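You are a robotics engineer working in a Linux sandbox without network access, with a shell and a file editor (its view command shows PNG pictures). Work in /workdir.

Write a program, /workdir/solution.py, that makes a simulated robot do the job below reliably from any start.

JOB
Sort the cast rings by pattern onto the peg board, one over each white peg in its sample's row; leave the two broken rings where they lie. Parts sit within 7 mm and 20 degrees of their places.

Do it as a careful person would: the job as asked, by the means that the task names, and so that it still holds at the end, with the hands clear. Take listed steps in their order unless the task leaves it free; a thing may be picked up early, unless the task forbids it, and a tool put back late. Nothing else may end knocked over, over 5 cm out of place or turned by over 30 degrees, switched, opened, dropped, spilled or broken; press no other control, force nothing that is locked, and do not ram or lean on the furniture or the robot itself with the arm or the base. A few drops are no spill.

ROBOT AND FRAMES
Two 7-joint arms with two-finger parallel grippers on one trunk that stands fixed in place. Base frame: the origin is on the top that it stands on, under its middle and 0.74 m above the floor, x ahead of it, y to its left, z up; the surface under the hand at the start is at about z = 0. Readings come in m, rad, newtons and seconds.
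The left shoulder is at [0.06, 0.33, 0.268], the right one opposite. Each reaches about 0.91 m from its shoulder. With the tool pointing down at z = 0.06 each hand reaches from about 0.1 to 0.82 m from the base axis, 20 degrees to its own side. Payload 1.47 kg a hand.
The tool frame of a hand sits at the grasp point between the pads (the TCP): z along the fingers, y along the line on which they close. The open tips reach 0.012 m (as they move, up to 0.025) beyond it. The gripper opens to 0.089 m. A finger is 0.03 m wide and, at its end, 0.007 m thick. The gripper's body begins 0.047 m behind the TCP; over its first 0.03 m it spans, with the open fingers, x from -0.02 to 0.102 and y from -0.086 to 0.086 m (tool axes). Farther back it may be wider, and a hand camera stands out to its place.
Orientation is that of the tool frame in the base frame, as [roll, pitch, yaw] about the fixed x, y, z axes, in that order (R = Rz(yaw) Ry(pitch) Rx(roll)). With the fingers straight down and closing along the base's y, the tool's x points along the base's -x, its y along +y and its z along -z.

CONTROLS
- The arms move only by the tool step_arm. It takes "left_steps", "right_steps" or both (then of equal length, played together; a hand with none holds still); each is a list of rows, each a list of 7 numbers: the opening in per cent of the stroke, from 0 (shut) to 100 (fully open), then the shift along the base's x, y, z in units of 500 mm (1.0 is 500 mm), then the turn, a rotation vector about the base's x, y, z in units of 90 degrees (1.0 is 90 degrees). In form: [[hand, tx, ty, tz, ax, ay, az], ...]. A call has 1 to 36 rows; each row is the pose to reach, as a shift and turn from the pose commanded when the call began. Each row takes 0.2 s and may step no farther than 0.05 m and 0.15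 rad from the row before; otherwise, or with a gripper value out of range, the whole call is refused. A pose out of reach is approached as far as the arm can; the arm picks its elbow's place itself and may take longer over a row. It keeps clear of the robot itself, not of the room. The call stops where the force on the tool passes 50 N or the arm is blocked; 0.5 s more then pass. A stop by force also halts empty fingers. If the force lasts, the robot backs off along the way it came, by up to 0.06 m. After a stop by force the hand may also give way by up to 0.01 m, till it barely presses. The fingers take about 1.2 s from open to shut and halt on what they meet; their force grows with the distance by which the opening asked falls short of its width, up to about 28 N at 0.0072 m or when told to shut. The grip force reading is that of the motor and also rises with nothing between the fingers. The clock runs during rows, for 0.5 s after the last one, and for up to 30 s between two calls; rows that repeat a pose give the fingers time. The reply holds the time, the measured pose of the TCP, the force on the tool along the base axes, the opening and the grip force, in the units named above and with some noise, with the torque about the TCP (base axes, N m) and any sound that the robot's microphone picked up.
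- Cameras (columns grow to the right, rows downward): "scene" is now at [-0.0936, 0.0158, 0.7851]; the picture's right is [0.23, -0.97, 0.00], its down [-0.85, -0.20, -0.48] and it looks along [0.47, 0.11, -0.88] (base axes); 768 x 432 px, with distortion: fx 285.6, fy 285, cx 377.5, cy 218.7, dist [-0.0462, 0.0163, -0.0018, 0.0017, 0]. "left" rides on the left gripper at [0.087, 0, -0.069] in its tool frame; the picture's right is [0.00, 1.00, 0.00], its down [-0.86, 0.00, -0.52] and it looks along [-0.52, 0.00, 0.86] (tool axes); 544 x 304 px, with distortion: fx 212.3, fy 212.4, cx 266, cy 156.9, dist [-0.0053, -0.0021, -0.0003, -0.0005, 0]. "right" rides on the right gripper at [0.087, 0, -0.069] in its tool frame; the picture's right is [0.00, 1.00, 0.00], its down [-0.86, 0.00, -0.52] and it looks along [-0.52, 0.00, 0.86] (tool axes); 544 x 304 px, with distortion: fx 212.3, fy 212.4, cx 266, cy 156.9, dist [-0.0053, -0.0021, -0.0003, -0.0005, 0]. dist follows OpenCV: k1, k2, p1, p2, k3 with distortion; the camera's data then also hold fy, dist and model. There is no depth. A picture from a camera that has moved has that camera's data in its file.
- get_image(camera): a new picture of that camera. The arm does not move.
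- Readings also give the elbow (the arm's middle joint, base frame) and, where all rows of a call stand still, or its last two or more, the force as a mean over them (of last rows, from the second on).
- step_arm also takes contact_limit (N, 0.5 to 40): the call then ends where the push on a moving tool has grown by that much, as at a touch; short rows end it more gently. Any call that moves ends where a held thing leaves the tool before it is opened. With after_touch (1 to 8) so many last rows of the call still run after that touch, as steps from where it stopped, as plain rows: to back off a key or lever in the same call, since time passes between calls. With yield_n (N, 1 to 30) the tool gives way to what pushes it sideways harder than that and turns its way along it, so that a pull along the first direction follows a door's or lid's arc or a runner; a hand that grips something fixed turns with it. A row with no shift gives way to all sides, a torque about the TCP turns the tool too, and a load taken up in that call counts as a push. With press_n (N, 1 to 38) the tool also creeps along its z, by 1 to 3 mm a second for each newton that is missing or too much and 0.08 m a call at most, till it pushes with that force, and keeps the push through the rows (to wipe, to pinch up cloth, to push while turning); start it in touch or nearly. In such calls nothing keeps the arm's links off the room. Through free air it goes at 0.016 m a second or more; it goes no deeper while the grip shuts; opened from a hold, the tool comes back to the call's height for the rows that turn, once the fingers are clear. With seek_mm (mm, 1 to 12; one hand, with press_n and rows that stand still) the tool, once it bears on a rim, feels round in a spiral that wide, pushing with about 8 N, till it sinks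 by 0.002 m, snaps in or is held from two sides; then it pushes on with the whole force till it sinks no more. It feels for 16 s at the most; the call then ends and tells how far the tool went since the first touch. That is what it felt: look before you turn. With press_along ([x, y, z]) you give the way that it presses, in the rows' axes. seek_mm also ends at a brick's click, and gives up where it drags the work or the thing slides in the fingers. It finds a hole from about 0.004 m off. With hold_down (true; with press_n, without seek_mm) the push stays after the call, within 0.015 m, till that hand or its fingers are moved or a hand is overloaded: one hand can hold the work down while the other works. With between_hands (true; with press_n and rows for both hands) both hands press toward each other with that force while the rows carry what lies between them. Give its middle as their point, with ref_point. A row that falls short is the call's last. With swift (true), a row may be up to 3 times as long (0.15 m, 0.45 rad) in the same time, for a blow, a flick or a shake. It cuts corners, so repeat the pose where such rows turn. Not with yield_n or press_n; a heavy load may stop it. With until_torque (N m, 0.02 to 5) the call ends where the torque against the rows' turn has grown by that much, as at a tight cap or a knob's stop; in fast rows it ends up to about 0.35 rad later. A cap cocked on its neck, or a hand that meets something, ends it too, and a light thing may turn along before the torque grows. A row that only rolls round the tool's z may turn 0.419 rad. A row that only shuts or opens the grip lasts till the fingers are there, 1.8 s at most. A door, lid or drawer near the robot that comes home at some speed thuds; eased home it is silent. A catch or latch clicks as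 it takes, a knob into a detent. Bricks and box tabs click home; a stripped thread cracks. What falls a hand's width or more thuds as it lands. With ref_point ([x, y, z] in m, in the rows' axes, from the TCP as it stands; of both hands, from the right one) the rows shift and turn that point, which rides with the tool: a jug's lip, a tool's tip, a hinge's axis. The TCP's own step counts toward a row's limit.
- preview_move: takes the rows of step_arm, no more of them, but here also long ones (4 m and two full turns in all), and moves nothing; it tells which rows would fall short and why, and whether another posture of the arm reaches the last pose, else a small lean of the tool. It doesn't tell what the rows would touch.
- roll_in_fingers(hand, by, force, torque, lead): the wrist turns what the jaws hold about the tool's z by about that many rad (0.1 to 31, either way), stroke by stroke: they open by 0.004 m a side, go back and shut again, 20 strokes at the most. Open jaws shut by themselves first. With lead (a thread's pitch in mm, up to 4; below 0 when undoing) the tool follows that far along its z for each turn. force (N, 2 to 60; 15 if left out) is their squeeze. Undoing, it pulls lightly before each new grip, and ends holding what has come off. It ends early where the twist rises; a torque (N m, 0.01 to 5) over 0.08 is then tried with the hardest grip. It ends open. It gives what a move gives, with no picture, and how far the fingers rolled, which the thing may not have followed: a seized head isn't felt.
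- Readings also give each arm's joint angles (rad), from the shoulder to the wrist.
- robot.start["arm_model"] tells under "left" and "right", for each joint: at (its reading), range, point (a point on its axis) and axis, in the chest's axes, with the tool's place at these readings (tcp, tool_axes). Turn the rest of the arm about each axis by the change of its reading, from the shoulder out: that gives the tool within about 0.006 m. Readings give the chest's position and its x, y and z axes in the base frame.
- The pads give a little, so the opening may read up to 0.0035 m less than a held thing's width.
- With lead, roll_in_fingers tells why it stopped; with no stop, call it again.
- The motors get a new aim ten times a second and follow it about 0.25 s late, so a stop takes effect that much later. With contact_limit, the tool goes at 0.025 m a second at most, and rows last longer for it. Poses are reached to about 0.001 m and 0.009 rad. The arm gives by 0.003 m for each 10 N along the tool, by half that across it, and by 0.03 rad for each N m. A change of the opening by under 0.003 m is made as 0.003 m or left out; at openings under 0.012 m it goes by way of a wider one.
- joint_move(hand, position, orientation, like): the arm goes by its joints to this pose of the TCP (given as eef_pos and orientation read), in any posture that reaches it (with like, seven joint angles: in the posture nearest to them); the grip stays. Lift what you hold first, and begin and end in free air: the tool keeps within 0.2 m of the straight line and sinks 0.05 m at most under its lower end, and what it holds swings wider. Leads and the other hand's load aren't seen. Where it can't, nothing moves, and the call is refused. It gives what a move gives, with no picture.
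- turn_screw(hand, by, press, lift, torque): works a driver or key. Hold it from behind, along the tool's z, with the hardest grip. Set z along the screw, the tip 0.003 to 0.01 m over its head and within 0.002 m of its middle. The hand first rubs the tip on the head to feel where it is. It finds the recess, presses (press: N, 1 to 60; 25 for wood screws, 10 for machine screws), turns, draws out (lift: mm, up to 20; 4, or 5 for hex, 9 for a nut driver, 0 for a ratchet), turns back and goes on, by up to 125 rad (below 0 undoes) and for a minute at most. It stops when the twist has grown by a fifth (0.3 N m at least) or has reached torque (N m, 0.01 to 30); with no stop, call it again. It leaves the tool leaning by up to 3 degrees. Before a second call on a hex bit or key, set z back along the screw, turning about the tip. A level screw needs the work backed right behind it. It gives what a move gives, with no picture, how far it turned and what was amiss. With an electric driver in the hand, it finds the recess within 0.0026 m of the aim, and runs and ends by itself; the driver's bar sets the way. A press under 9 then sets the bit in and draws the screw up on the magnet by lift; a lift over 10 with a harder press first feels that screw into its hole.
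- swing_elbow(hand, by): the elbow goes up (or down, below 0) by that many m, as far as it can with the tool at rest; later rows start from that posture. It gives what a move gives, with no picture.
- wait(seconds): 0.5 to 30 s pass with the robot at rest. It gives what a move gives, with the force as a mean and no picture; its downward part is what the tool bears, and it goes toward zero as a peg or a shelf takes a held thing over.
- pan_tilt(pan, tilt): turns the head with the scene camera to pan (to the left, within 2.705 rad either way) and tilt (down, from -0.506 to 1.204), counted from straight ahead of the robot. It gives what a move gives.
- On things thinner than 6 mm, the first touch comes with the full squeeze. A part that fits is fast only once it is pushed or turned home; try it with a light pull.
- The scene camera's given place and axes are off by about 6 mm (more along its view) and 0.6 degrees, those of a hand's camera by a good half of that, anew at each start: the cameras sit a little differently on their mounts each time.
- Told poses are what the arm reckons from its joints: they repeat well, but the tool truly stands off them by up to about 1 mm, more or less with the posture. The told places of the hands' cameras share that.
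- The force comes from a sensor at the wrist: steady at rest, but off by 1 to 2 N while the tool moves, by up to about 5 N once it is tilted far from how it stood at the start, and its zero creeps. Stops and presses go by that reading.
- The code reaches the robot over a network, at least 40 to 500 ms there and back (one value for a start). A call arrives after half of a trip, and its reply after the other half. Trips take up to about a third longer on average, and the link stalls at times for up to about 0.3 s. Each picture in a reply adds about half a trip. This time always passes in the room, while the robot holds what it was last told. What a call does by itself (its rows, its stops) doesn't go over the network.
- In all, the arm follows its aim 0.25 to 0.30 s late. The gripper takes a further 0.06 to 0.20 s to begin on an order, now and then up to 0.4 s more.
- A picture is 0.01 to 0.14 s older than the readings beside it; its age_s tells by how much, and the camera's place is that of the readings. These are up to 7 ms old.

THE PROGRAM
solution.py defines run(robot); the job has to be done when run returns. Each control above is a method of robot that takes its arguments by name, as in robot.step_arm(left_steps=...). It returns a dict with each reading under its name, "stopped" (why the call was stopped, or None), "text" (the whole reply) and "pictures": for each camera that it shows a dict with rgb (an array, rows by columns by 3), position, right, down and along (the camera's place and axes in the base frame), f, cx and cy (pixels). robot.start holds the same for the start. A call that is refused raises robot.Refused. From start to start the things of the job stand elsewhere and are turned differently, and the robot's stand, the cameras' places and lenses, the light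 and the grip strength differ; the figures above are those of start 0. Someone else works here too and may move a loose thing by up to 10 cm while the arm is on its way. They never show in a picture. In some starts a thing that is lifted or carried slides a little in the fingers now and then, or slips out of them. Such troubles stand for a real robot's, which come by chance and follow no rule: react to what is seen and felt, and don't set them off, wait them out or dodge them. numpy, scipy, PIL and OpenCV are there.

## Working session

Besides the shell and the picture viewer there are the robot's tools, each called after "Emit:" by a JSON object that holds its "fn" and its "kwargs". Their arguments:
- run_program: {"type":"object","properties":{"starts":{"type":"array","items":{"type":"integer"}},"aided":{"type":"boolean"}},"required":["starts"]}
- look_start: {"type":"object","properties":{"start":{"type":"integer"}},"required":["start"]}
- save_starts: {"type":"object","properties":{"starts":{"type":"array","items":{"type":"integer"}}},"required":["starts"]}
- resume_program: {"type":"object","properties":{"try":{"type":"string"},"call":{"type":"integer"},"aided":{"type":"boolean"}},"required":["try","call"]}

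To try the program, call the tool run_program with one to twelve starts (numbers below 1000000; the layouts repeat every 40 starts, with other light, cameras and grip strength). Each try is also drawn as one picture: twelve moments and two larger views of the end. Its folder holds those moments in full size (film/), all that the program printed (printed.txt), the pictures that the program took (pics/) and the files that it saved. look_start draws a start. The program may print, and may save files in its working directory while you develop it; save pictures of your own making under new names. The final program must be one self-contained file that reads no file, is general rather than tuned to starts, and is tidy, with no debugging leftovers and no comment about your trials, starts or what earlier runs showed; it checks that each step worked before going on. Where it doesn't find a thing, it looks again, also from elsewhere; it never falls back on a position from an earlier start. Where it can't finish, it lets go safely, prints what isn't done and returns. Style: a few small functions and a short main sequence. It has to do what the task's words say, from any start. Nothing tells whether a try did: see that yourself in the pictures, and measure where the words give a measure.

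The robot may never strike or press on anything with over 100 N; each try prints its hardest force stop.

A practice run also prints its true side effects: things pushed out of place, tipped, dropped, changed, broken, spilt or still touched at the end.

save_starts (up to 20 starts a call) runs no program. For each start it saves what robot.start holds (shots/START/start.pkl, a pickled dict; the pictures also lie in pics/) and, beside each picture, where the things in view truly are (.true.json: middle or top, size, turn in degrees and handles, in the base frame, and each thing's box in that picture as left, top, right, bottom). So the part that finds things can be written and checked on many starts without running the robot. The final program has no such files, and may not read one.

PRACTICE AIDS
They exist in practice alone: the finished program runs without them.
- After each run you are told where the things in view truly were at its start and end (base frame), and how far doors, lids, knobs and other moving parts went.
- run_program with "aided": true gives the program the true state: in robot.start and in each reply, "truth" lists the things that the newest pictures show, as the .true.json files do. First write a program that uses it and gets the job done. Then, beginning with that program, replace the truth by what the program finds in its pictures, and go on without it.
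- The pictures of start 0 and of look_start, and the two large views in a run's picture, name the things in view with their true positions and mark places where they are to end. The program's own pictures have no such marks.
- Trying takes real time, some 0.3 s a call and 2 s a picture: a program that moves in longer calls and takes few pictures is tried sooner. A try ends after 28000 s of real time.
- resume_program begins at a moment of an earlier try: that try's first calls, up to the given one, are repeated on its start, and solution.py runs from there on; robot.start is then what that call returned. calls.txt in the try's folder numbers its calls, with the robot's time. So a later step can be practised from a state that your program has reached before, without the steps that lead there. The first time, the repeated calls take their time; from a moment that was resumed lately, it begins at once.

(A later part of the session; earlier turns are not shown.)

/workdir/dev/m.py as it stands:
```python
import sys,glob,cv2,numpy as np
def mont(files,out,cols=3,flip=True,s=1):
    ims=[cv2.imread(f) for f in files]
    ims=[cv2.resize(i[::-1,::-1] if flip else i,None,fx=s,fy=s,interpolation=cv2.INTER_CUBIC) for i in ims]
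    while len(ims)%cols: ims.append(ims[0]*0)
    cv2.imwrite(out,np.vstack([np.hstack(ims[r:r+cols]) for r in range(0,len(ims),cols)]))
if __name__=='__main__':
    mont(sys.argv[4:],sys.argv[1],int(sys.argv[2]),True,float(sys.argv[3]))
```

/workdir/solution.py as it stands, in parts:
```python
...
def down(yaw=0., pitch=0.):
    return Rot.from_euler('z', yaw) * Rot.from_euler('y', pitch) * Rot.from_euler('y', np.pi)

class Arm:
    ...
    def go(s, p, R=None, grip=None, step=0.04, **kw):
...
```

View /workdir/dev/v1.png

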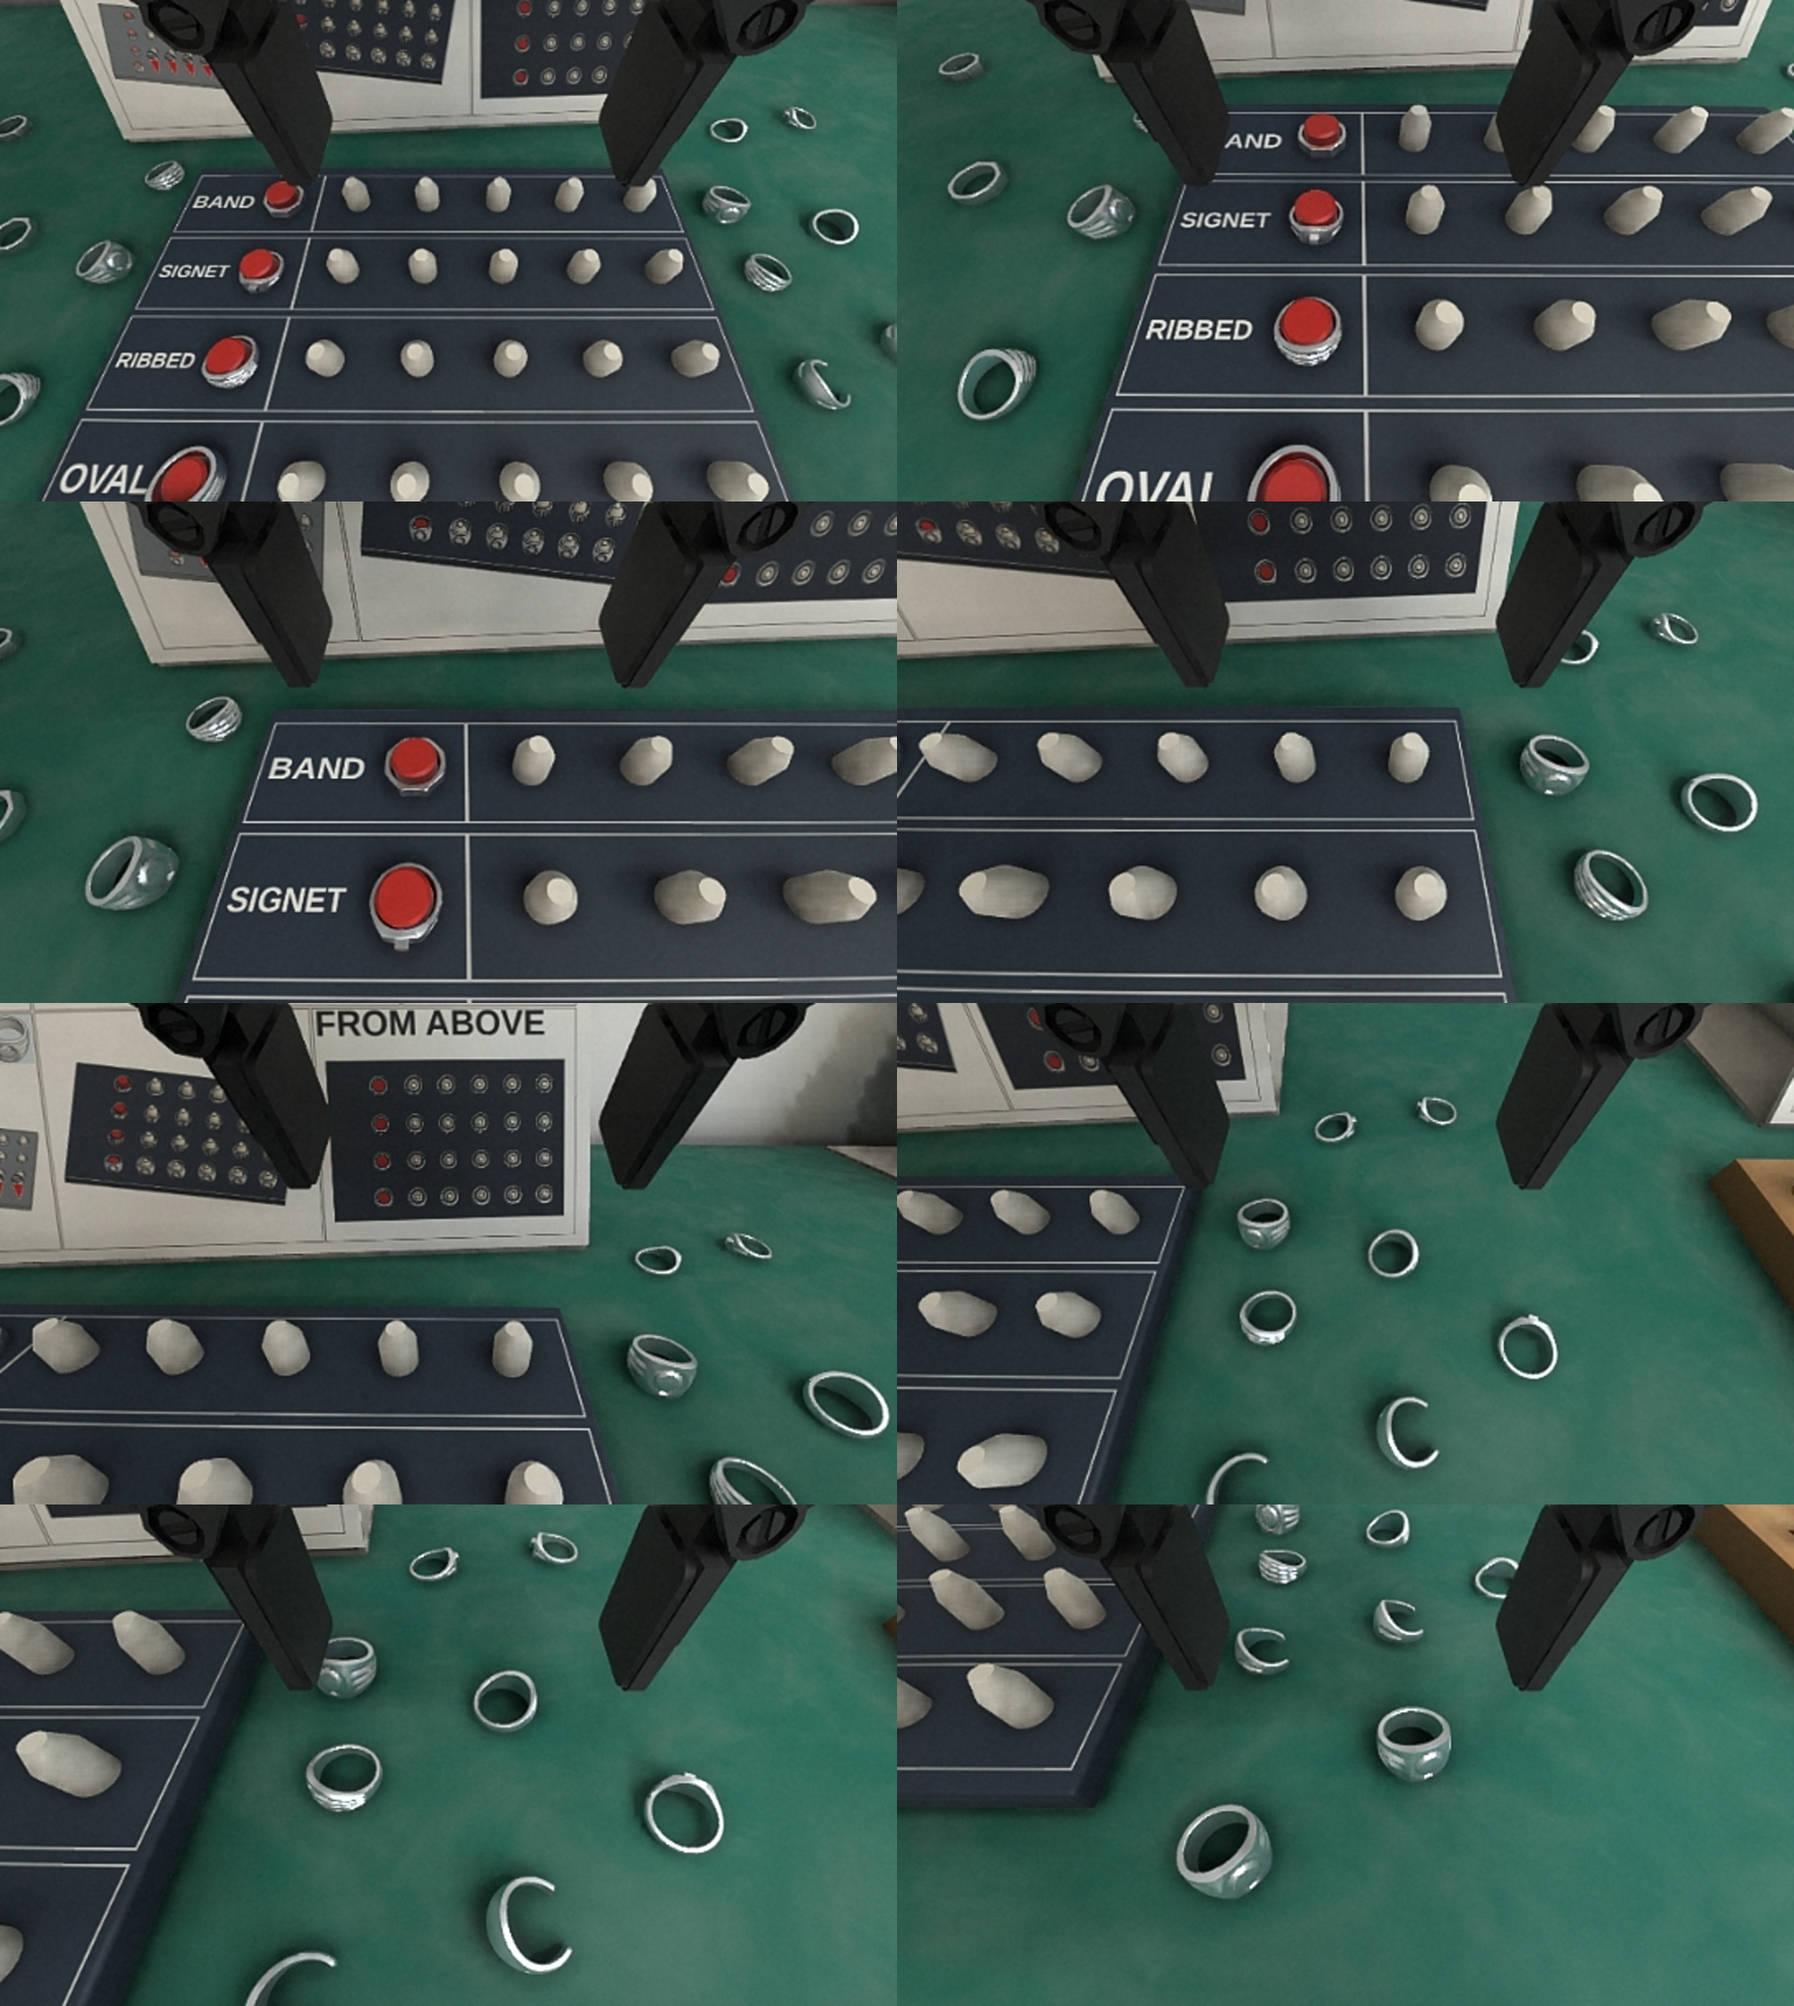

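View /workdir/runs/003_start0/film.png

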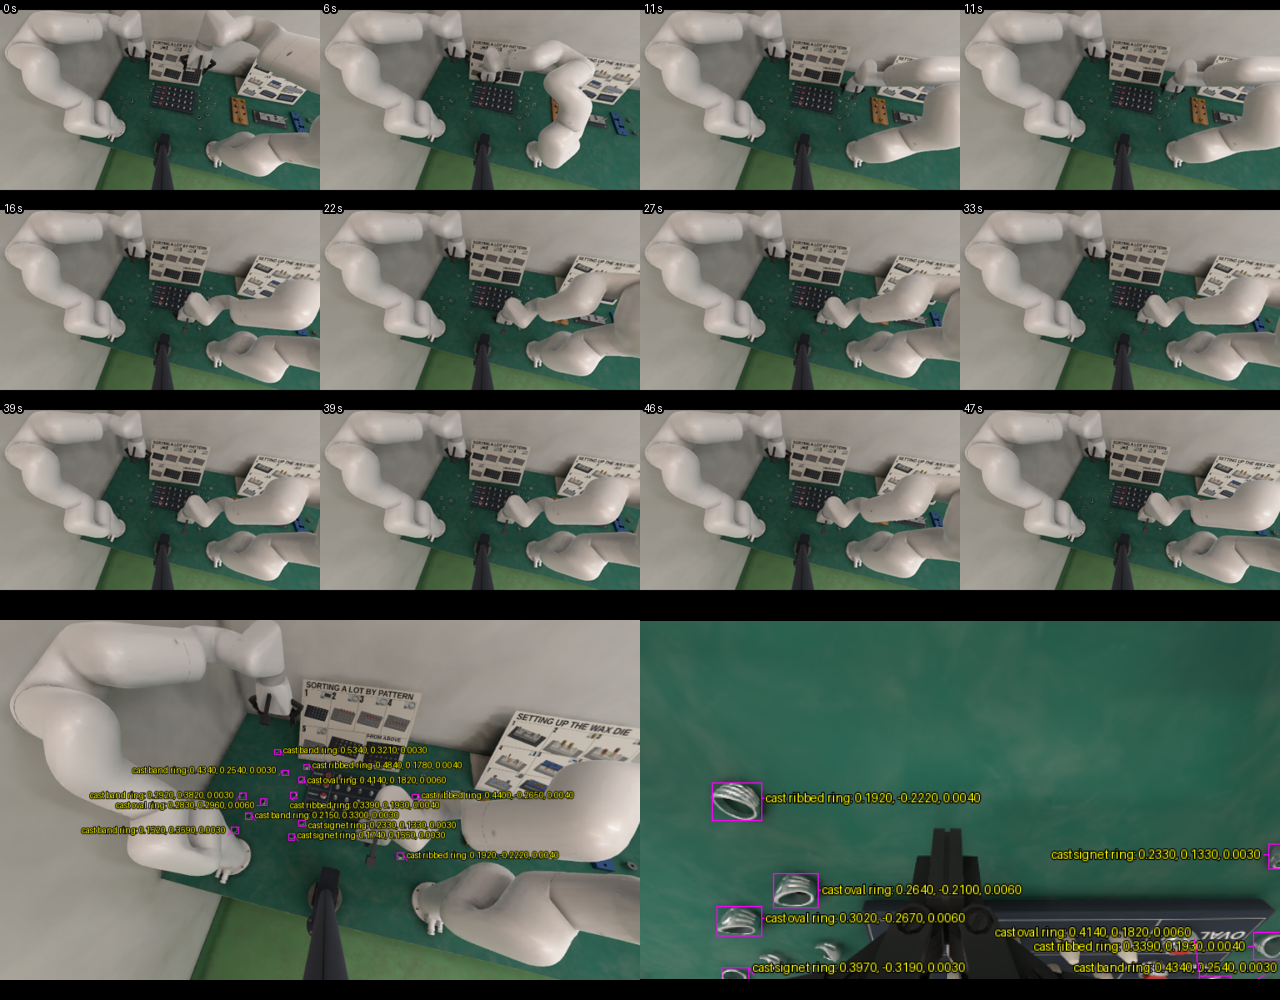

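```bash
cd /workdir; cat > dev/geo.py <<'E'
import numpy as np, cv2, json, pickle
def load(path):
    c=json.load(open(path.replace('.png','.json'))); c={k:(np.array(v) if isinstance(v,list) else v) for k,v in c.items()}
    c['rgb']=cv2.imread(path)[...,::-1].copy(); return c
def proj(c,P):
    P=np.asarray(P,float); d=P-c['position']
    z=d@c['along']; x=d@c['right']/z; y=d@c['down']/z
    k1,k2,p1,p2,k3=c['dist']; r2=x*x+y*y; f=1+k1*r2+k2*r2*r2
    xd=x*f+2*p1*x*y+p2*(r2+2*x*x); yd=y*f+p1*(r2+2*y*y)+2*p2*x*y
    uv=np.stack([c['f']*xd+c['cx'],c['fy']*yd+c['cy']],-1); uv[z<=0]=-1e4
    return uv
def ray(c,uv):
    K=np.array([[c['f'],0,c['cx']],[0,c['fy'],c['cy']],[0,0,1]])
    n=cv2.undistortPoints(np.array(uv,float).reshape(-1,1,2),K,np.array(c['dist'],float)).reshape(-1,2)
    return n[:,:1]*c['right']+n[:,1:]*c['down']+c['along']
def onz(c,uv,z=0):
    d=ray(c,uv); return c['position']+d*((z-c['position'][2])/d[:,2:])
def tri(obs):
    A=np.zeros((3,3));b=np.zeros(3)
    for c,uv in obs:
        d=ray(c,uv)[0]; d/=np.linalg.norm(d); M=np.eye(3)-np.outer(d,d); A+=M; b+=M@c['position']
    return np.linalg.solve(A,b)
def ortho(c,x0,x1,y0,y1,res,z=0):
    X,Y=np.meshgrid(np.arange(x1,x0,-res),np.arange(y1,y0,-res),indexing='ij')
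    uv=proj(c,np.stack([X,Y,X*0+z],-1)).astype(np.float32)
    return cv2.remap(c['rgb'],uv[...,0],uv[...,1],cv2.INTER_CUBIC)
E
cat > dev/a.py <<'E'
import sys; sys.path.insert(0,'dev')
from geo import *
ims=[]
for i in (0,3,5,6,10,13):
    c=load(f'shots/{i}/pics/000_scene.png')
    o=ortho(c,-.1,.9,-.7,.7,.0022)[...,::-1].copy()
    for g in np.arange(-.7,.91,.1):
        u=int((.7-g)/.0022); v=int((.9-g)/.0022)
        cv2.line(o,(u,0),(u,8),(0,255,255)); cv2.line(o,(0,v),(8,v),(0,255,255))
        cv2.putText(o,f'{g:.1f}',(u-10,20),0,.35,(0,255,255)); cv2.putText(o,f'{g:.1f}',(10,v+3),0,.35,(0,255,255))
        for h in np.arange(-.7,.91,.1): cv2.circle(o,(u,int((.9-h)/.0022)),1,(0,255,255),-1)
    ims.append(o)
cv2.imwrite('dev/v1.png',np.vstack([np.hstack(ims[:2]),np.hstack(ims[2:4]),np.hstack(ims[4:])]))
E
python3 dev/a.py
```

```text
(no output)
```

View /workdir/dev/v1.png

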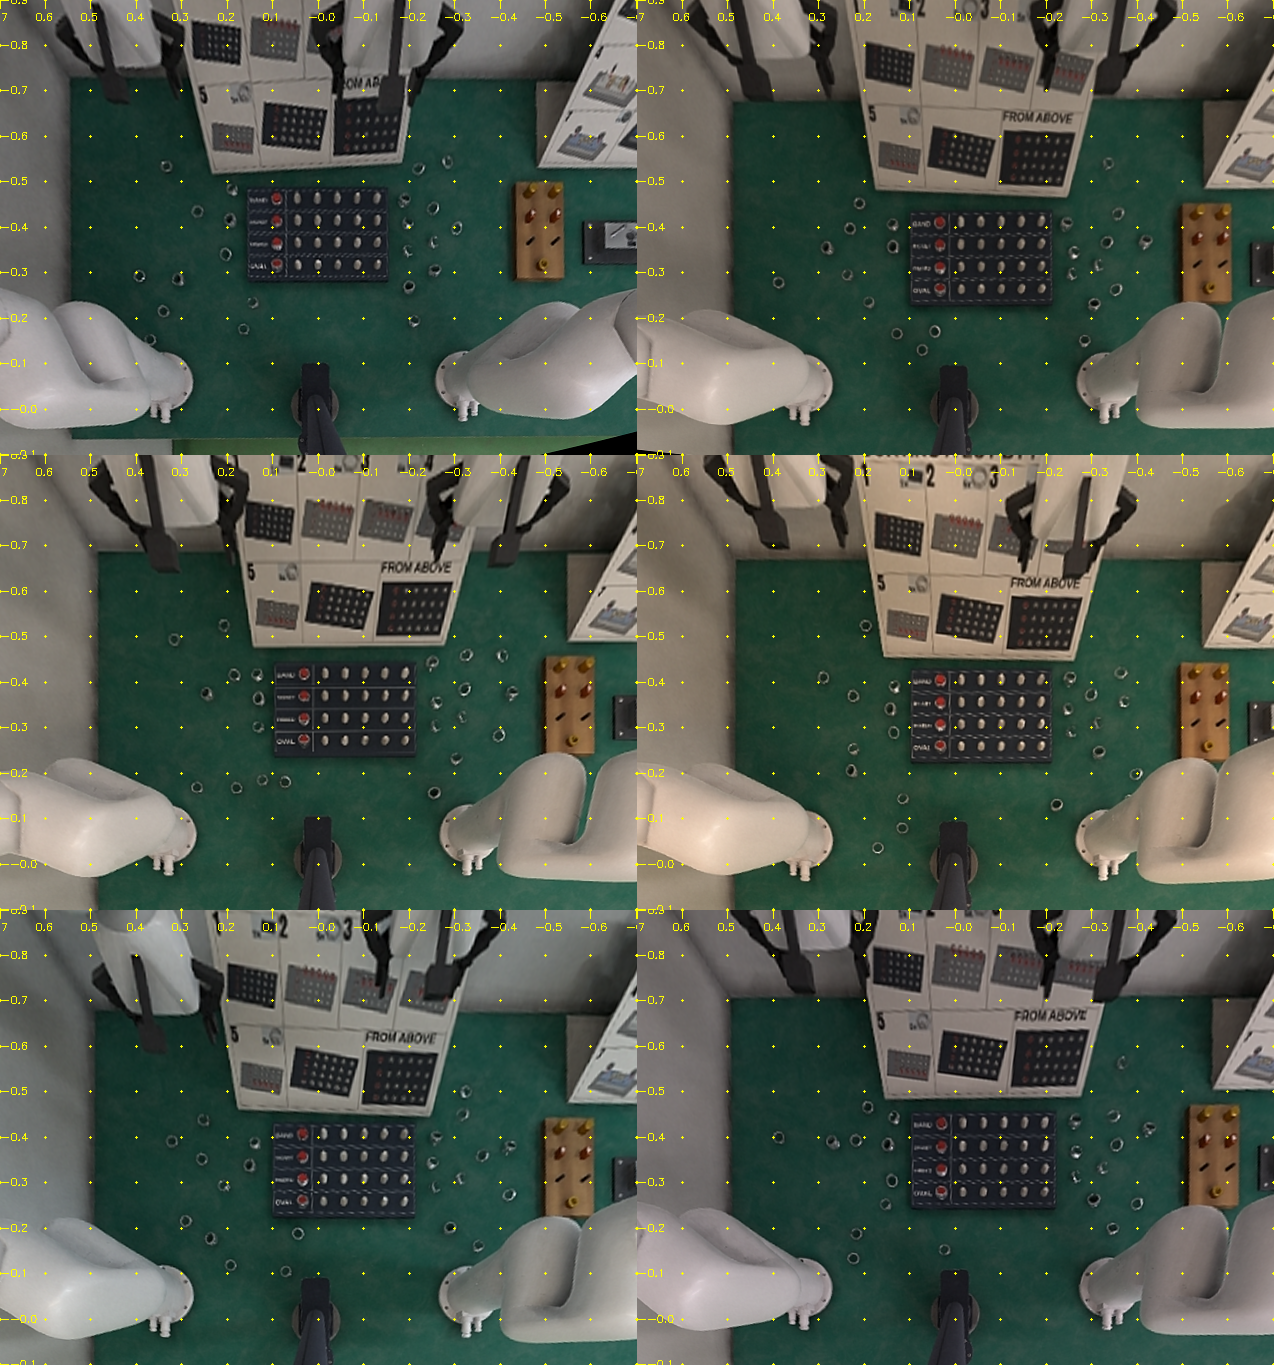

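```bash
cd /workdir; sed -n '1,/^def run/p' solution.py | head -n -1 > dev/head.py; cat dev/head.py > solution.py; cat >> solution.py <<'E'
def prev(A, pts):
    rows=[]
    for p,R in pts:
        d=np.array(p)-A.p; w=(R*A.R.inv()).as_rotvec()
        rows.append([40,*(d/0.5),*(w/(np.pi/2))])
    try:
        return A.robot.preview_move(**{A.side+'_steps':rows})
    except Exception as e:
        return {'text':'EXC '+str(e)}
def run(robot):
    L, R = Arm(robot, 'left'), Arm(robot, 'right')
    r=prev(L,[([0.3,0.3,0.1],down(0))]); print({k:v for k,v in r.items() if k!='truth'})
    r=prev(L,[([0.152,0.359,0.1],down(0)),([0.152,0.359,0.025],down(0))]); print({k:v for k,v in r.items() if k!='truth'})
    for A,pts in ((L,[(0.152,0.359),(0.2,0.33),(0.25,0.33),(0.1,0.24),(0.045,0.22),(0.05,0.115),(0.11,0.045)]),(R,[(0.152,0.359),(0.045,0.22),(0.1,-0.25),(0.17,-0.35)])):
        for p in pts:
            for y in (0,90,170,-90):
                t=time.time()
                r=prev(A,[([*p,0.12],down(np.radians(y))),([*p,0.025],down(np.radians(y)))])
                print(A.side,p,y,round(time.time()-t,2),r['text'].replace('\n',' | '))
E
```

```text
(no output)
```

Emit:
{"fn": "run_program", "kwargs": {"starts": [0]}}

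```text
start 0: the program ran to its end; ended at 6 s after 46 calls; force stops 0; side effects: none; picture: runs/004_start0/film.png
truly, at the start (base frame, m): cast band ring middle [0.292, 0.382, 0.003], turned -49.0 degrees; cast band ring middle [0.152, 0.359, 0.003], turned -86.0 degrees; cast band ring middle [0.215, 0.33, 0.003], turned 28.0 degrees; cast band ring middle [0.434, 0.254, 0.003], turned -1.0 degrees; cast band ring middle [0.534, 0.321, 0.003], turned -108.0 degrees; cast signet ring middle [0.174, 0.155, 0.003], turned 176.0 degrees; cast signet ring middle [0.545, -0.298, 0.003], turned 77.0 degrees; cast signet ring middle [0.397, -0.319, 0.003], turned -20.0 degrees; cast signet ring middle [0.53, -0.235, 0.003], turned -71.0 degrees; cast signet ring middle [0.233, 0.133, 0.003], turned -127.0 degrees; cast ribbed ring middle [0.339, 0.193, 0.004], turned -3.0 degrees; cast ribbed ring middle [0.41, -0.21, 0.004], turned 139.0 degrees; cast ribbed ring middle [0.484, 0.178, 0.004], turned -123.0 degrees; cast ribbed ring middle [0.192, -0.222, 0.004], turned 167.0 degrees; cast ribbed ring middle [0.44, -0.265, 0.004], turned -50.0 degrees; cast oval ring middle [0.264, -0.21, 0.006], turned -136.0 degrees
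truly, at the end (base frame, m): cast band ring middle [0.292, 0.382, 0.003], turned -49.0 degrees; cast band ring middle [0.152, 0.359, 0.003], turned -86.0 degrees; cast band ring middle [0.215, 0.33, 0.003], turned 28.0 degrees; cast band ring middle [0.434, 0.254, 0.003], turned -1.0 degrees; cast band ring middle [0.534, 0.321, 0.003], turned -108.0 degrees; cast signet ring middle [0.174, 0.155, 0.003], turned 176.0 degrees; cast signet ring middle [0.545, -0.298, 0.003], turned 77.0 degrees; cast signet ring middle [0.397, -0.319, 0.003], turned -20.0 degrees; cast signet ring middle [0.53, -0.235, 0.003], turned -71.0 degrees; cast signet ring middle [0.233, 0.133, 0.003], turned -127.0 degrees; cast ribbed ring middle [0.339, 0.193, 0.004], turned -3.0 degrees; cast ribbed ring middle [0.41, -0.21, 0.004], turned 139.0 degrees; cast ribbed ring middle [0.484, 0.178, 0.004], turned -123.0 degrees; cast ribbed ring middle [0.192, -0.222, 0.004], turned 167.0 degrees; cast ribbed ring middle [0.44, -0.265, 0.004], turned -50.0 degrees; cast oval ring middle [0.264, -0.21, 0.006], turned -136.0 degrees
, 2 (row 1: the arm would meet the other arm; short by 0.065 m and 0.0 rad; no clear posture reaches the last pose from here)
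right (0.045, 0.22) 90 0.37 right hand would fall short: row 1, 2 (row 1: the arm would meet the other arm; short by 0.029 m and 0.087 rad; no clear posture reaches the last pose from here; it does with the tool turned by [0.192, 0.192, 0.0] rad about the base axes)
right (0.045, 0.22) 170 0.4 right hand would fall short: row 1, 2 (row 1: joint 1, 7 at its end (1 is at the shoulder); short by 0.176 m and 1.065 rad; no clear posture reaches the last pose from here)
right (0.045, 0.22) -90 0.43 right hand would fall short: row 1, 2 (row 1: the arm would meet the other arm; short by 0.09 m and 0.279 rad; no clear posture reaches the last pose from here)
right (0.1, -0.25) 0 0.29 right hand would fall short: row 1, 2 (row 1: the arm would meet the robot's body; short by 0.048 m and 0.0 rad; no clear posture reaches the last pose from here)
right (0.1, -0.25) 90 0.61 right hand would fall short: row 1, 2 (row 1: the arm would meet the robot's body; short by 0.119 m and 0.489 rad; no clear posture reaches the last pose from here)
right (0.1, -0.25) 170 0.36 right hand would fall short: row 1, 2 (row 1: joint 2, 7 at its end (1 is at the shoulder); short by 0.123 m and 0.942 rad; no clear posture reaches the last pose from here)
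right (0.1, -0.25) -90 0.28 right hand would fall short: row 1, 2 (row 1: the arm would meet the robot's body; short by 0.043 m and 0.175 rad; no clear posture reaches the last pose from here; it does with the tool turned by [-0.524, 0.0, 0.0] rad about the base axes)
right (0.17, -0.35) 0 0.29 right hand would fall short: row 1, 2 (row 1: the arm would meet the robot's body; short by 0.1 m and 0.0 rad; no clear posture reaches the last pose from here)
right (0.17, -0.35) 90 0.27 right hand would fall short: row 1, 2 (row 1: joint 2, 7 at its end (1 is at the shoulder); short by 0.076 m and 0.297 rad; no clear posture reaches the last pose from here)
right (0.17, -0.35) 170 0.35 right hand would fall short: row 1, 2 (row 1: joint 2, 7 at its end (1 is at the shoulder); short by 0.167 m and 1.239 rad; no clear posture reaches the last pose from here; it does with the tool turned by [0.052, 0.262, 0.0] rad about the base axes)
right (0.17, -0.35) -90 0.37 right hand would fall short: row 1, 2 (row 1: the arm would meet the robot's body; short by 0.07 m and 0.262 rad; no clear posture reaches the last pose from here)
```

```bash
cd /workdir; sed -e 's/hand would fall short//; s/(1 is at the shoulder)//; s/no clear posture reaches the last pose from here/NOPOST/; s/about the base axes//; s/the arm would meet/meet/' runs/004_start0/printed.txt | cut -c1-420 | head -34
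```

```text
{'stopped': None, 'text': 'every row is in reach', 'every row is in reach': '', 'pictures': {}}
{'stopped': None, 'text': "left : row 1, 2 (row 1: meet the robot's body; short by 0.09 m and 0.0 rad; NOPOST)", 'left hand would fall short': "row 1, 2 (row 1: the arm would meet the robot's body; short by 0.09 m and 0.0 rad; no clear posture reaches the last pose from here)", 'pictures': {}}
left (0.152, 0.359) 0 0.31 left : row 1, 2 (row 1: meet the robot's body; short by 0.094 m and 0.0 rad; NOPOST)
left (0.152, 0.359) 90 0.33 left : row 1, 2 (row 1: meet the robot's body; short by 0.059 m and 0.262 rad; NOPOST)
left (0.152, 0.359) 170 0.41 left : row 1, 2 (row 1: meet the robot's body; short by 0.037 m and 0.314 rad; NOPOST)
left (0.152, 0.359) -90 0.29 left : row 1, 2 (row 1: joint 2, 7 at its end ; short by 0.107 m and 0.489 rad; NOPOST)
left (0.2, 0.33) 0 0.26 left : row 1, 2 (row 1: meet the robot's body; short by 0.036 m and 0.0 rad; NOPOST; it does with the tool turned by [-0.367, 0.367, 0.0] rad )
left (0.2, 0.33) 90 0.3 left : row 1, 2 (row 1: meet the robot's body; short by 0.019 m and 0.087 rad; NOPOST; it does with the tool turned by [0.0, 0.524, 0.0] rad )
left (0.2, 0.33) 170 0.45 left : row 2 (row 2: joint 2, 4 at its end ; short by 0.073 m and 0.0 rad; another posture of the arm reaches the last pose)
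left (0.2, 0.33) -90 0.47 left : row 1, 2 (row 1: joint 2, 7 at its end ; short by 0.078 m and 0.401 rad; NOPOST; it does with the tool turned by [0.0, 0.524, 0.0] rad )
left (0.25, 0.33) 0 0.27 every row is in reach
left (0.25, 0.33) 90 0.3 every row is in reach
left (0.25, 0.33) 170 0.42 every row is in reach
left (0.25, 0.33) -90 0.24 left : row 1, 2 (row 1: joint 2, 7 at its end ; short by 0.069 m and 0.401 rad; another posture of the arm reaches the last pose)
left (0.1, 0.24) 0 0.33 left : row 1, 2 (row 1: meet the robot's body; short by 0.052 m and 0.0 rad; NOPOST)
left (0.1, 0.24) 90 0.29 left : row 1, 2 (row 1: meet the robot's body; short by 0.089 m and 0.349 rad; NOPOST; it does with the tool turned by [0.262, 0.0, 0.0] rad )
left (0.1, 0.24) 170 0.43 left : row 1, 2 (row 1: meet the robot's body; short by 0.06 m and 0.454 rad; NOPOST)
left (0.1, 0.24) -90 0.33 left : row 1, 2 (row 1: meet the robot's body; short by 0.056 m and 0.227 rad; NOPOST)
left (0.045, 0.22) 0 0.29 left : row 1, 2 (row 1: meet the robot's body; short by 0.092 m and 0.0 rad; NOPOST)
left (0.045, 0.22) 90 0.3 left : row 1, 2 (row 1: meet the robot's body; short by 0.084 m and 0.297 rad; NOPOST; it does with the tool turned by [0.192, 0.192, 0.0] rad )
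left (0.045, 0.22) 170 0.4 left : row 1, 2 (row 1: meet the robot's body; short by 0.094 m and 0.628 rad; NOPOST)
left (0.045, 0.22) -90 0.34 left : row 1, 2 (row 1: meet the robot's body; short by 0.162 m and 0.576 rad; NOPOST)
left (0.05, 0.115) 0 0.11 every row is in reach
left (0.05, 0.115) 90 0.13 every row is in reach
left (0.05, 0.115) 170 0.42 every row is in reach
left (0.05, 0.115) -90 0.12 every row is in reach
left (0.11, 0.045) 0 0.11 every row is in reach
left (0.11, 0.045) 90 0.11 every row is in reach
left (0.11, 0.045) 170 0.15 every row is in reach
left (0.11, 0.045) -90 0.15 every row is in reach
right (0.152, 0.359) 0 0.41 right : row 1, 2 (row 1: meet the other arm; short by 0.123 m and 0.0 rad; NOPOST)
right (0.152, 0.359) 90 0.36 right : row 1, 2 (row 1: meet the other arm; short by 0.106 m and 0.314 rad; NOPOST)
right (0.152, 0.359) 170 0.28 right : row 1, 2 (row 1: joint 1 at its end ; short by 0.277 m and 1.536 rad; NOPOST)
right (0.152, 0.359) -90 0.37 right : row 1, 2 (row 1: meet the other arm; short by 0.082 m and 0.244 rad; NOPOST)
```

```bash
cd /workdir; cat dev/head.py | sed 's/^        print(r\[.t.\].*$/        if r["stopped"] or np.linalg.norm(s.pos-p)>0.003: print("SHORT",p,s.pos,r["stopped"])/' > dev/head2.py; cat dev/head2.py > solution.py; cat >> solution.py <<'E'
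def prev(A, pts):
    rows=[]
    for p,R in pts:
        d=np.array(p)-A.p; w=(R*A.R.inv()).as_rotvec()
        rows.append([40,*(d/0.5),*(w/(np.pi/2))])
    try:
        t=A.robot.preview_move(**{A.side+'_steps':rows})['text']
    except Exception as e:
        return 'EXC '+str(e)
    if t.startswith('every'): return 'ok'
    import re
    return ('body' if 'body' in t else 'arm' if 'other arm' in t else 'J'+re.search(r'joint ([\d, ]+)',t).group(1).replace(' ','') if 'joint' in t else t)+re.search(r'short by ([\d.]+)',t).group(1)
def run(robot):
    L, R = Arm(robot, 'left'), Arm(robot, 'right')
    robot.pan_tilt(pan=2.6,tilt=0); robot.get_image(camera='scene')
    rad=np.radians
    R.go([0.36,-0.2,0.15]); 
    R.go([0.40,-0.05,0.2],down(0,-0.7)); robot.get_image(camera='right')
    R.go([0.47,-0.11,0.12],down(0,-0.7)); robot.get_image(camera='right')
    R.go([0.35,-0.25,0.15],down(0,0))
    L.go([0.42,0.27,0.2]); robot.get_image(camera='left')
    for p,y,t in (([0.465,0.254,0.035],0,0),([0.52,0.254,0.035],0,0),([0.44,0.254,0.04],0,-0.5)):
        L.go(p,down(y,t)); r=robot.get_image(camera='left')
    print(r['truth'])
    L.go([0.33,0.25,0.15],down(0))
    L.go([0.3,0.25,0.15],down(rad(170)))
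    L.go([0.25,0.1,0.15],down(rad(200),-0.5)); robot.get_image(camera='left')
    L.go([0.3,0.25,0.15],down(rad(170)))
    L.go([0.32,0.33,0.12],down(rad(180)))
    print(L.last['text'])
    for rel in (180,150,120,90,210,240,270):
        L.go([0.32,0.33,0.12],down(rad(rel)))
        for t in (0,10,20,25,30,35,45):
            out=[]
            for r in (0.085,0.1,0.12,0.14,0.16,0.18):
                Rr=down(rad(rel),-rad(t))
                tip=np.array([0.06+r,0.33,0.001])
                p=tip-Rr.apply([0.015*(t>0),0,0.024])
                out.append(prev(L,[(p+[0.04,0,0.05],Rr),(p,Rr)]))
                if rel in (90,270) and t>0: break
            print(rel,t,out)
E
```

```text
(no output)
```

Emit:
{"fn": "run_program", "kwargs": {"starts": [0], "aided": true}}

```text
start 0: the program ran to its end; ended at 74 s after 263 calls; force stops 0; side effects: none; picture: runs/005_start0/film.png
truly, at the start (base frame, m): cast band ring middle [0.292, 0.382, 0.003], turned -49.0 degrees; cast band ring middle [0.152, 0.359, 0.003], turned -86.0 degrees; cast band ring middle [0.215, 0.33, 0.003], turned 28.0 degrees; cast band ring middle [0.434, 0.254, 0.003], turned -1.0 degrees; cast band ring middle [0.534, 0.321, 0.003], turned -108.0 degrees; cast signet ring middle [0.174, 0.155, 0.003], turned 176.0 degrees; cast signet ring middle [0.545, -0.298, 0.003], turned 77.0 degrees; cast signet ring middle [0.397, -0.319, 0.003], turned -20.0 degrees; cast signet ring middle [0.53, -0.235, 0.003], turned -71.0 degrees; cast signet ring middle [0.233, 0.133, 0.003], turned -127.0 degrees; cast ribbed ring middle [0.339, 0.193, 0.004], turned -3.0 degrees; cast ribbed ring middle [0.41, -0.21, 0.004], turned 139.0 degrees; cast ribbed ring middle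 [0.484, 0.178, 0.004], turned -123.0 degrees; cast ribbed ring middle [0.192, -0.222, 0.004], turned 167.0 degrees; cast ribbed ring middle [0.44, -0.265, 0.004], turned -50.0 degrees; cast oval ring middle [0.264, -0.21, 0.006], turned -136.0 degrees
truly, at the end (base frame, m): cast signet ring middle [0.174, 0.155, 0.003], turned 176.0 degrees; cast signet ring middle [0.545, -0.298, 0.003], turned 77.0 degrees; cast signet ring middle [0.397, -0.319, 0.003], turned -20.0 degrees; cast signet ring middle [0.53, -0.235, 0.003], turned -71.0 degrees; cast signet ring middle [0.233, 0.133, 0.003], turned -127.0 degrees; cast ribbed ring middle [0.41, -0.21, 0.004], turned 139.0 degrees; cast ribbed ring middle [0.192, -0.222, 0.004], turned 167.0 degrees; cast ribbed ring middle [0.44, -0.265, 0.004], turned -50.0 degrees; cast oval ring middle [0.264, -0.21, 0.006], turned -136.0 degrees; cast oval ring middle [0.458, -0.202, 0.006], turned 166.0 degrees; cast oval ring middle [0.302, -0.267, 0.006], turned -158.0 degrees; broken ring middle [0.366, -0.266, 0.004], turned 98.0 degrees; broken ring middle [0.347, -0.209, 0.004], turned 103.0 degrees; guide dowel middle [0.355, -0.468, 0.022], turned -90.0 degrees; head insert middle [0.409, -0.468, 0.022], turned 0.0 degrees; ring core middle [0.463, -0.468, 0.023], turned -90.0 degrees
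', 'ok', 'ok', 'ok', 'ok', 'ok']
180 30 ['ok', 'ok', 'ok', 'ok', 'ok', 'ok']
180 35 ['ok', 'ok', 'ok', 'ok', 'ok', 'ok']
180 45 ['ok', 'ok', 'ok', 'ok', 'ok', 'ok']
150 0 ['body0.068', 'body0.041', 'body0.024', 'body0.023', 'body0.053', 'body0.031']
150 10 ['body0.044', 'body0.028', 'body0.007', 'body0.053', 'body0.02', 'ok']
150 20 ['body0.06', 'body0.044', 'body0.011', 'ok', 'ok', 'ok']
150 25 ['body0.057', 'body0.033', 'ok', 'ok', 'ok', 'ok']
150 30 ['body0.054', 'body0.029', 'ok', 'ok', 'ok', 'ok']
150 35 ['body0.049', 'body0.025', 'ok', 'ok', 'ok', 'ok']
150 45 ['body0.04', 'body0.016', 'ok', 'ok', 'ok', 'ok']
120 0 ['body0.064', 'body0.052', 'body0.037', 'body0.022', 'body0.053', 'body0.031']
120 10 ['body0.049', 'body0.037', 'body0.019', 'body0.064', 'body0.032', 'body0.009']
120 20 ['body0.017', 'body0.064', 'body0.048', 'body0.031', 'ok', 'ok']
120 25 ['body0.015', 'body0.063', 'body0.031', 'ok', 'ok', 'ok']
120 30 ['body0.013', 'body0.061', 'body0.029', 'ok', 'ok', 'ok']
120 35 ['body0.013', 'body0.059', 'body0.027', 'ok', 'ok', 'ok']
120 45 ['body0.009', 'body0.054', 'body0.021', 'ok', 'ok', 'ok']
90 0 ['body0.059', 'body0.048', 'body0.032', 'body0.017', 'body0.053', 'body0.031']
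90 10 ['body0.059']
90 20 ['body0.053']
90 25 ['body0.047']
90 30 ['body0.046']
90 35 ['body0.028']
90 45 ['body0.019']
210 0 ['body0.07', 'body0.058', 'body0.04', 'body0.023', 'body0.006', 'body0.032']
210 10 ['body0.038', 'body0.033', 'body0.064', 'body0.041', 'body0.019', 'ok']
210 20 ['body0.061', 'body0.045', 'body0.011', 'ok', 'ok', 'ok']
210 25 ['body0.057', 'body0.033', 'ok', 'ok', 'ok', 'ok']
210 30 ['body0.053', 'body0.029', 'ok', 'ok', 'ok', 'ok']
210 35 ['body0.049', 'body0.025', 'ok', 'ok', 'ok', 'ok']
210 45 ['body0.04', 'body0.016', 'ok', 'ok', 'ok', 'ok']
240 0 ['body0.059', 'body0.054', 'body0.037', 'body0.012', 'body0.063', 'body0.043']
240 10 ['body0.047', 'body0.032', 'body0.007', 'body0.053', 'body0.032', 'body0.021']
240 20 ['body0.027', 'body0.007', 'body0.052', 'body0.011', 'ok', 'ok']
240 25 ['body0.016', 'body0.064', 'body0.032', 'ok', 'ok', 'ok']
240 30 ['body0.015', 'body0.063', 'body0.031', 'ok', 'ok', 'ok']
240 35 ['body0.013', 'body0.06', 'body0.028', 'ok', 'ok', 'ok']
240 45 ['body0.01', 'body0.055', 'body0.023', 'ok', 'ok', 'ok']
270 0 ['body0.059', 'body0.054', 'body0.037', 'body0.012', 'body0.064', 'body0.043']
270 10 ['body0.059']
270 20 ['body0.065']
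270 25 ['body0.043']
270 30 ['body0.035']
270 35 ['body0.045']
270 45 ['body0.024']
```

```bash
cd /workdir; grep -E "^(180|SHORT|left_j|left j|left_el)" runs/005_start0/printed.txt | cut -c1-200; ls runs/005_start0/pics/*.png; python3 dev/m.py dev/v1.png 2 1.5 $(ls runs/005_start0/pics/*right.png | tail -2) $(ls runs/005_start0/pics/*left.png | tail -4)
```

```text
SHORT [0.42, 0.27, 0.2] [0.4298 0.2674 0.2057] stopped in row 2 (left hand): the arm was blocked (forearm on something outside); the commanded pose is now the measured one
left_joint angles: [2.154, 1.012, -2.135, 2.833, 0.888, 1.201, -0.714]
left_elbow: [-0.0318, 0.1111, 0.4469]
left joints allow a turn about the tool's z of: [2.967, -1.396]
180 0 ['body0.068', 'body0.043', 'body0.024', 'body0.023', 'body0.053', 'body0.031']
180 10 ['body0.027', 'body0.01', 'body0.053', 'body0.051', 'body0.011', 'ok']
180 20 ['body0.049', 'body0.021', 'ok', 'ok', 'ok', 'ok']
180 25 ['body0.011', 'ok', 'ok', 'ok', 'ok', 'ok']
180 30 ['ok', 'ok', 'ok', 'ok', 'ok', 'ok']
180 35 ['ok', 'ok', 'ok', 'ok', 'ok', 'ok']
180 45 ['ok', 'ok', 'ok', 'ok', 'ok', 'ok']
runs/005_start0/pics/000_left.png
runs/005_start0/pics/000_right.png
runs/005_start0/pics/000_scene.png
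runs/005_start0/pics/002_scene.png
runs/005_start0/pics/005_right.png
runs/005_start0/pics/008_right.png
runs/005_start0/pics/011_left.png
runs/005_start0/pics/014_left.png
runs/005_start0/pics/016_left.png
runs/005_start0/pics/018_left.png
runs/005_start0/pics/024_left.png
```

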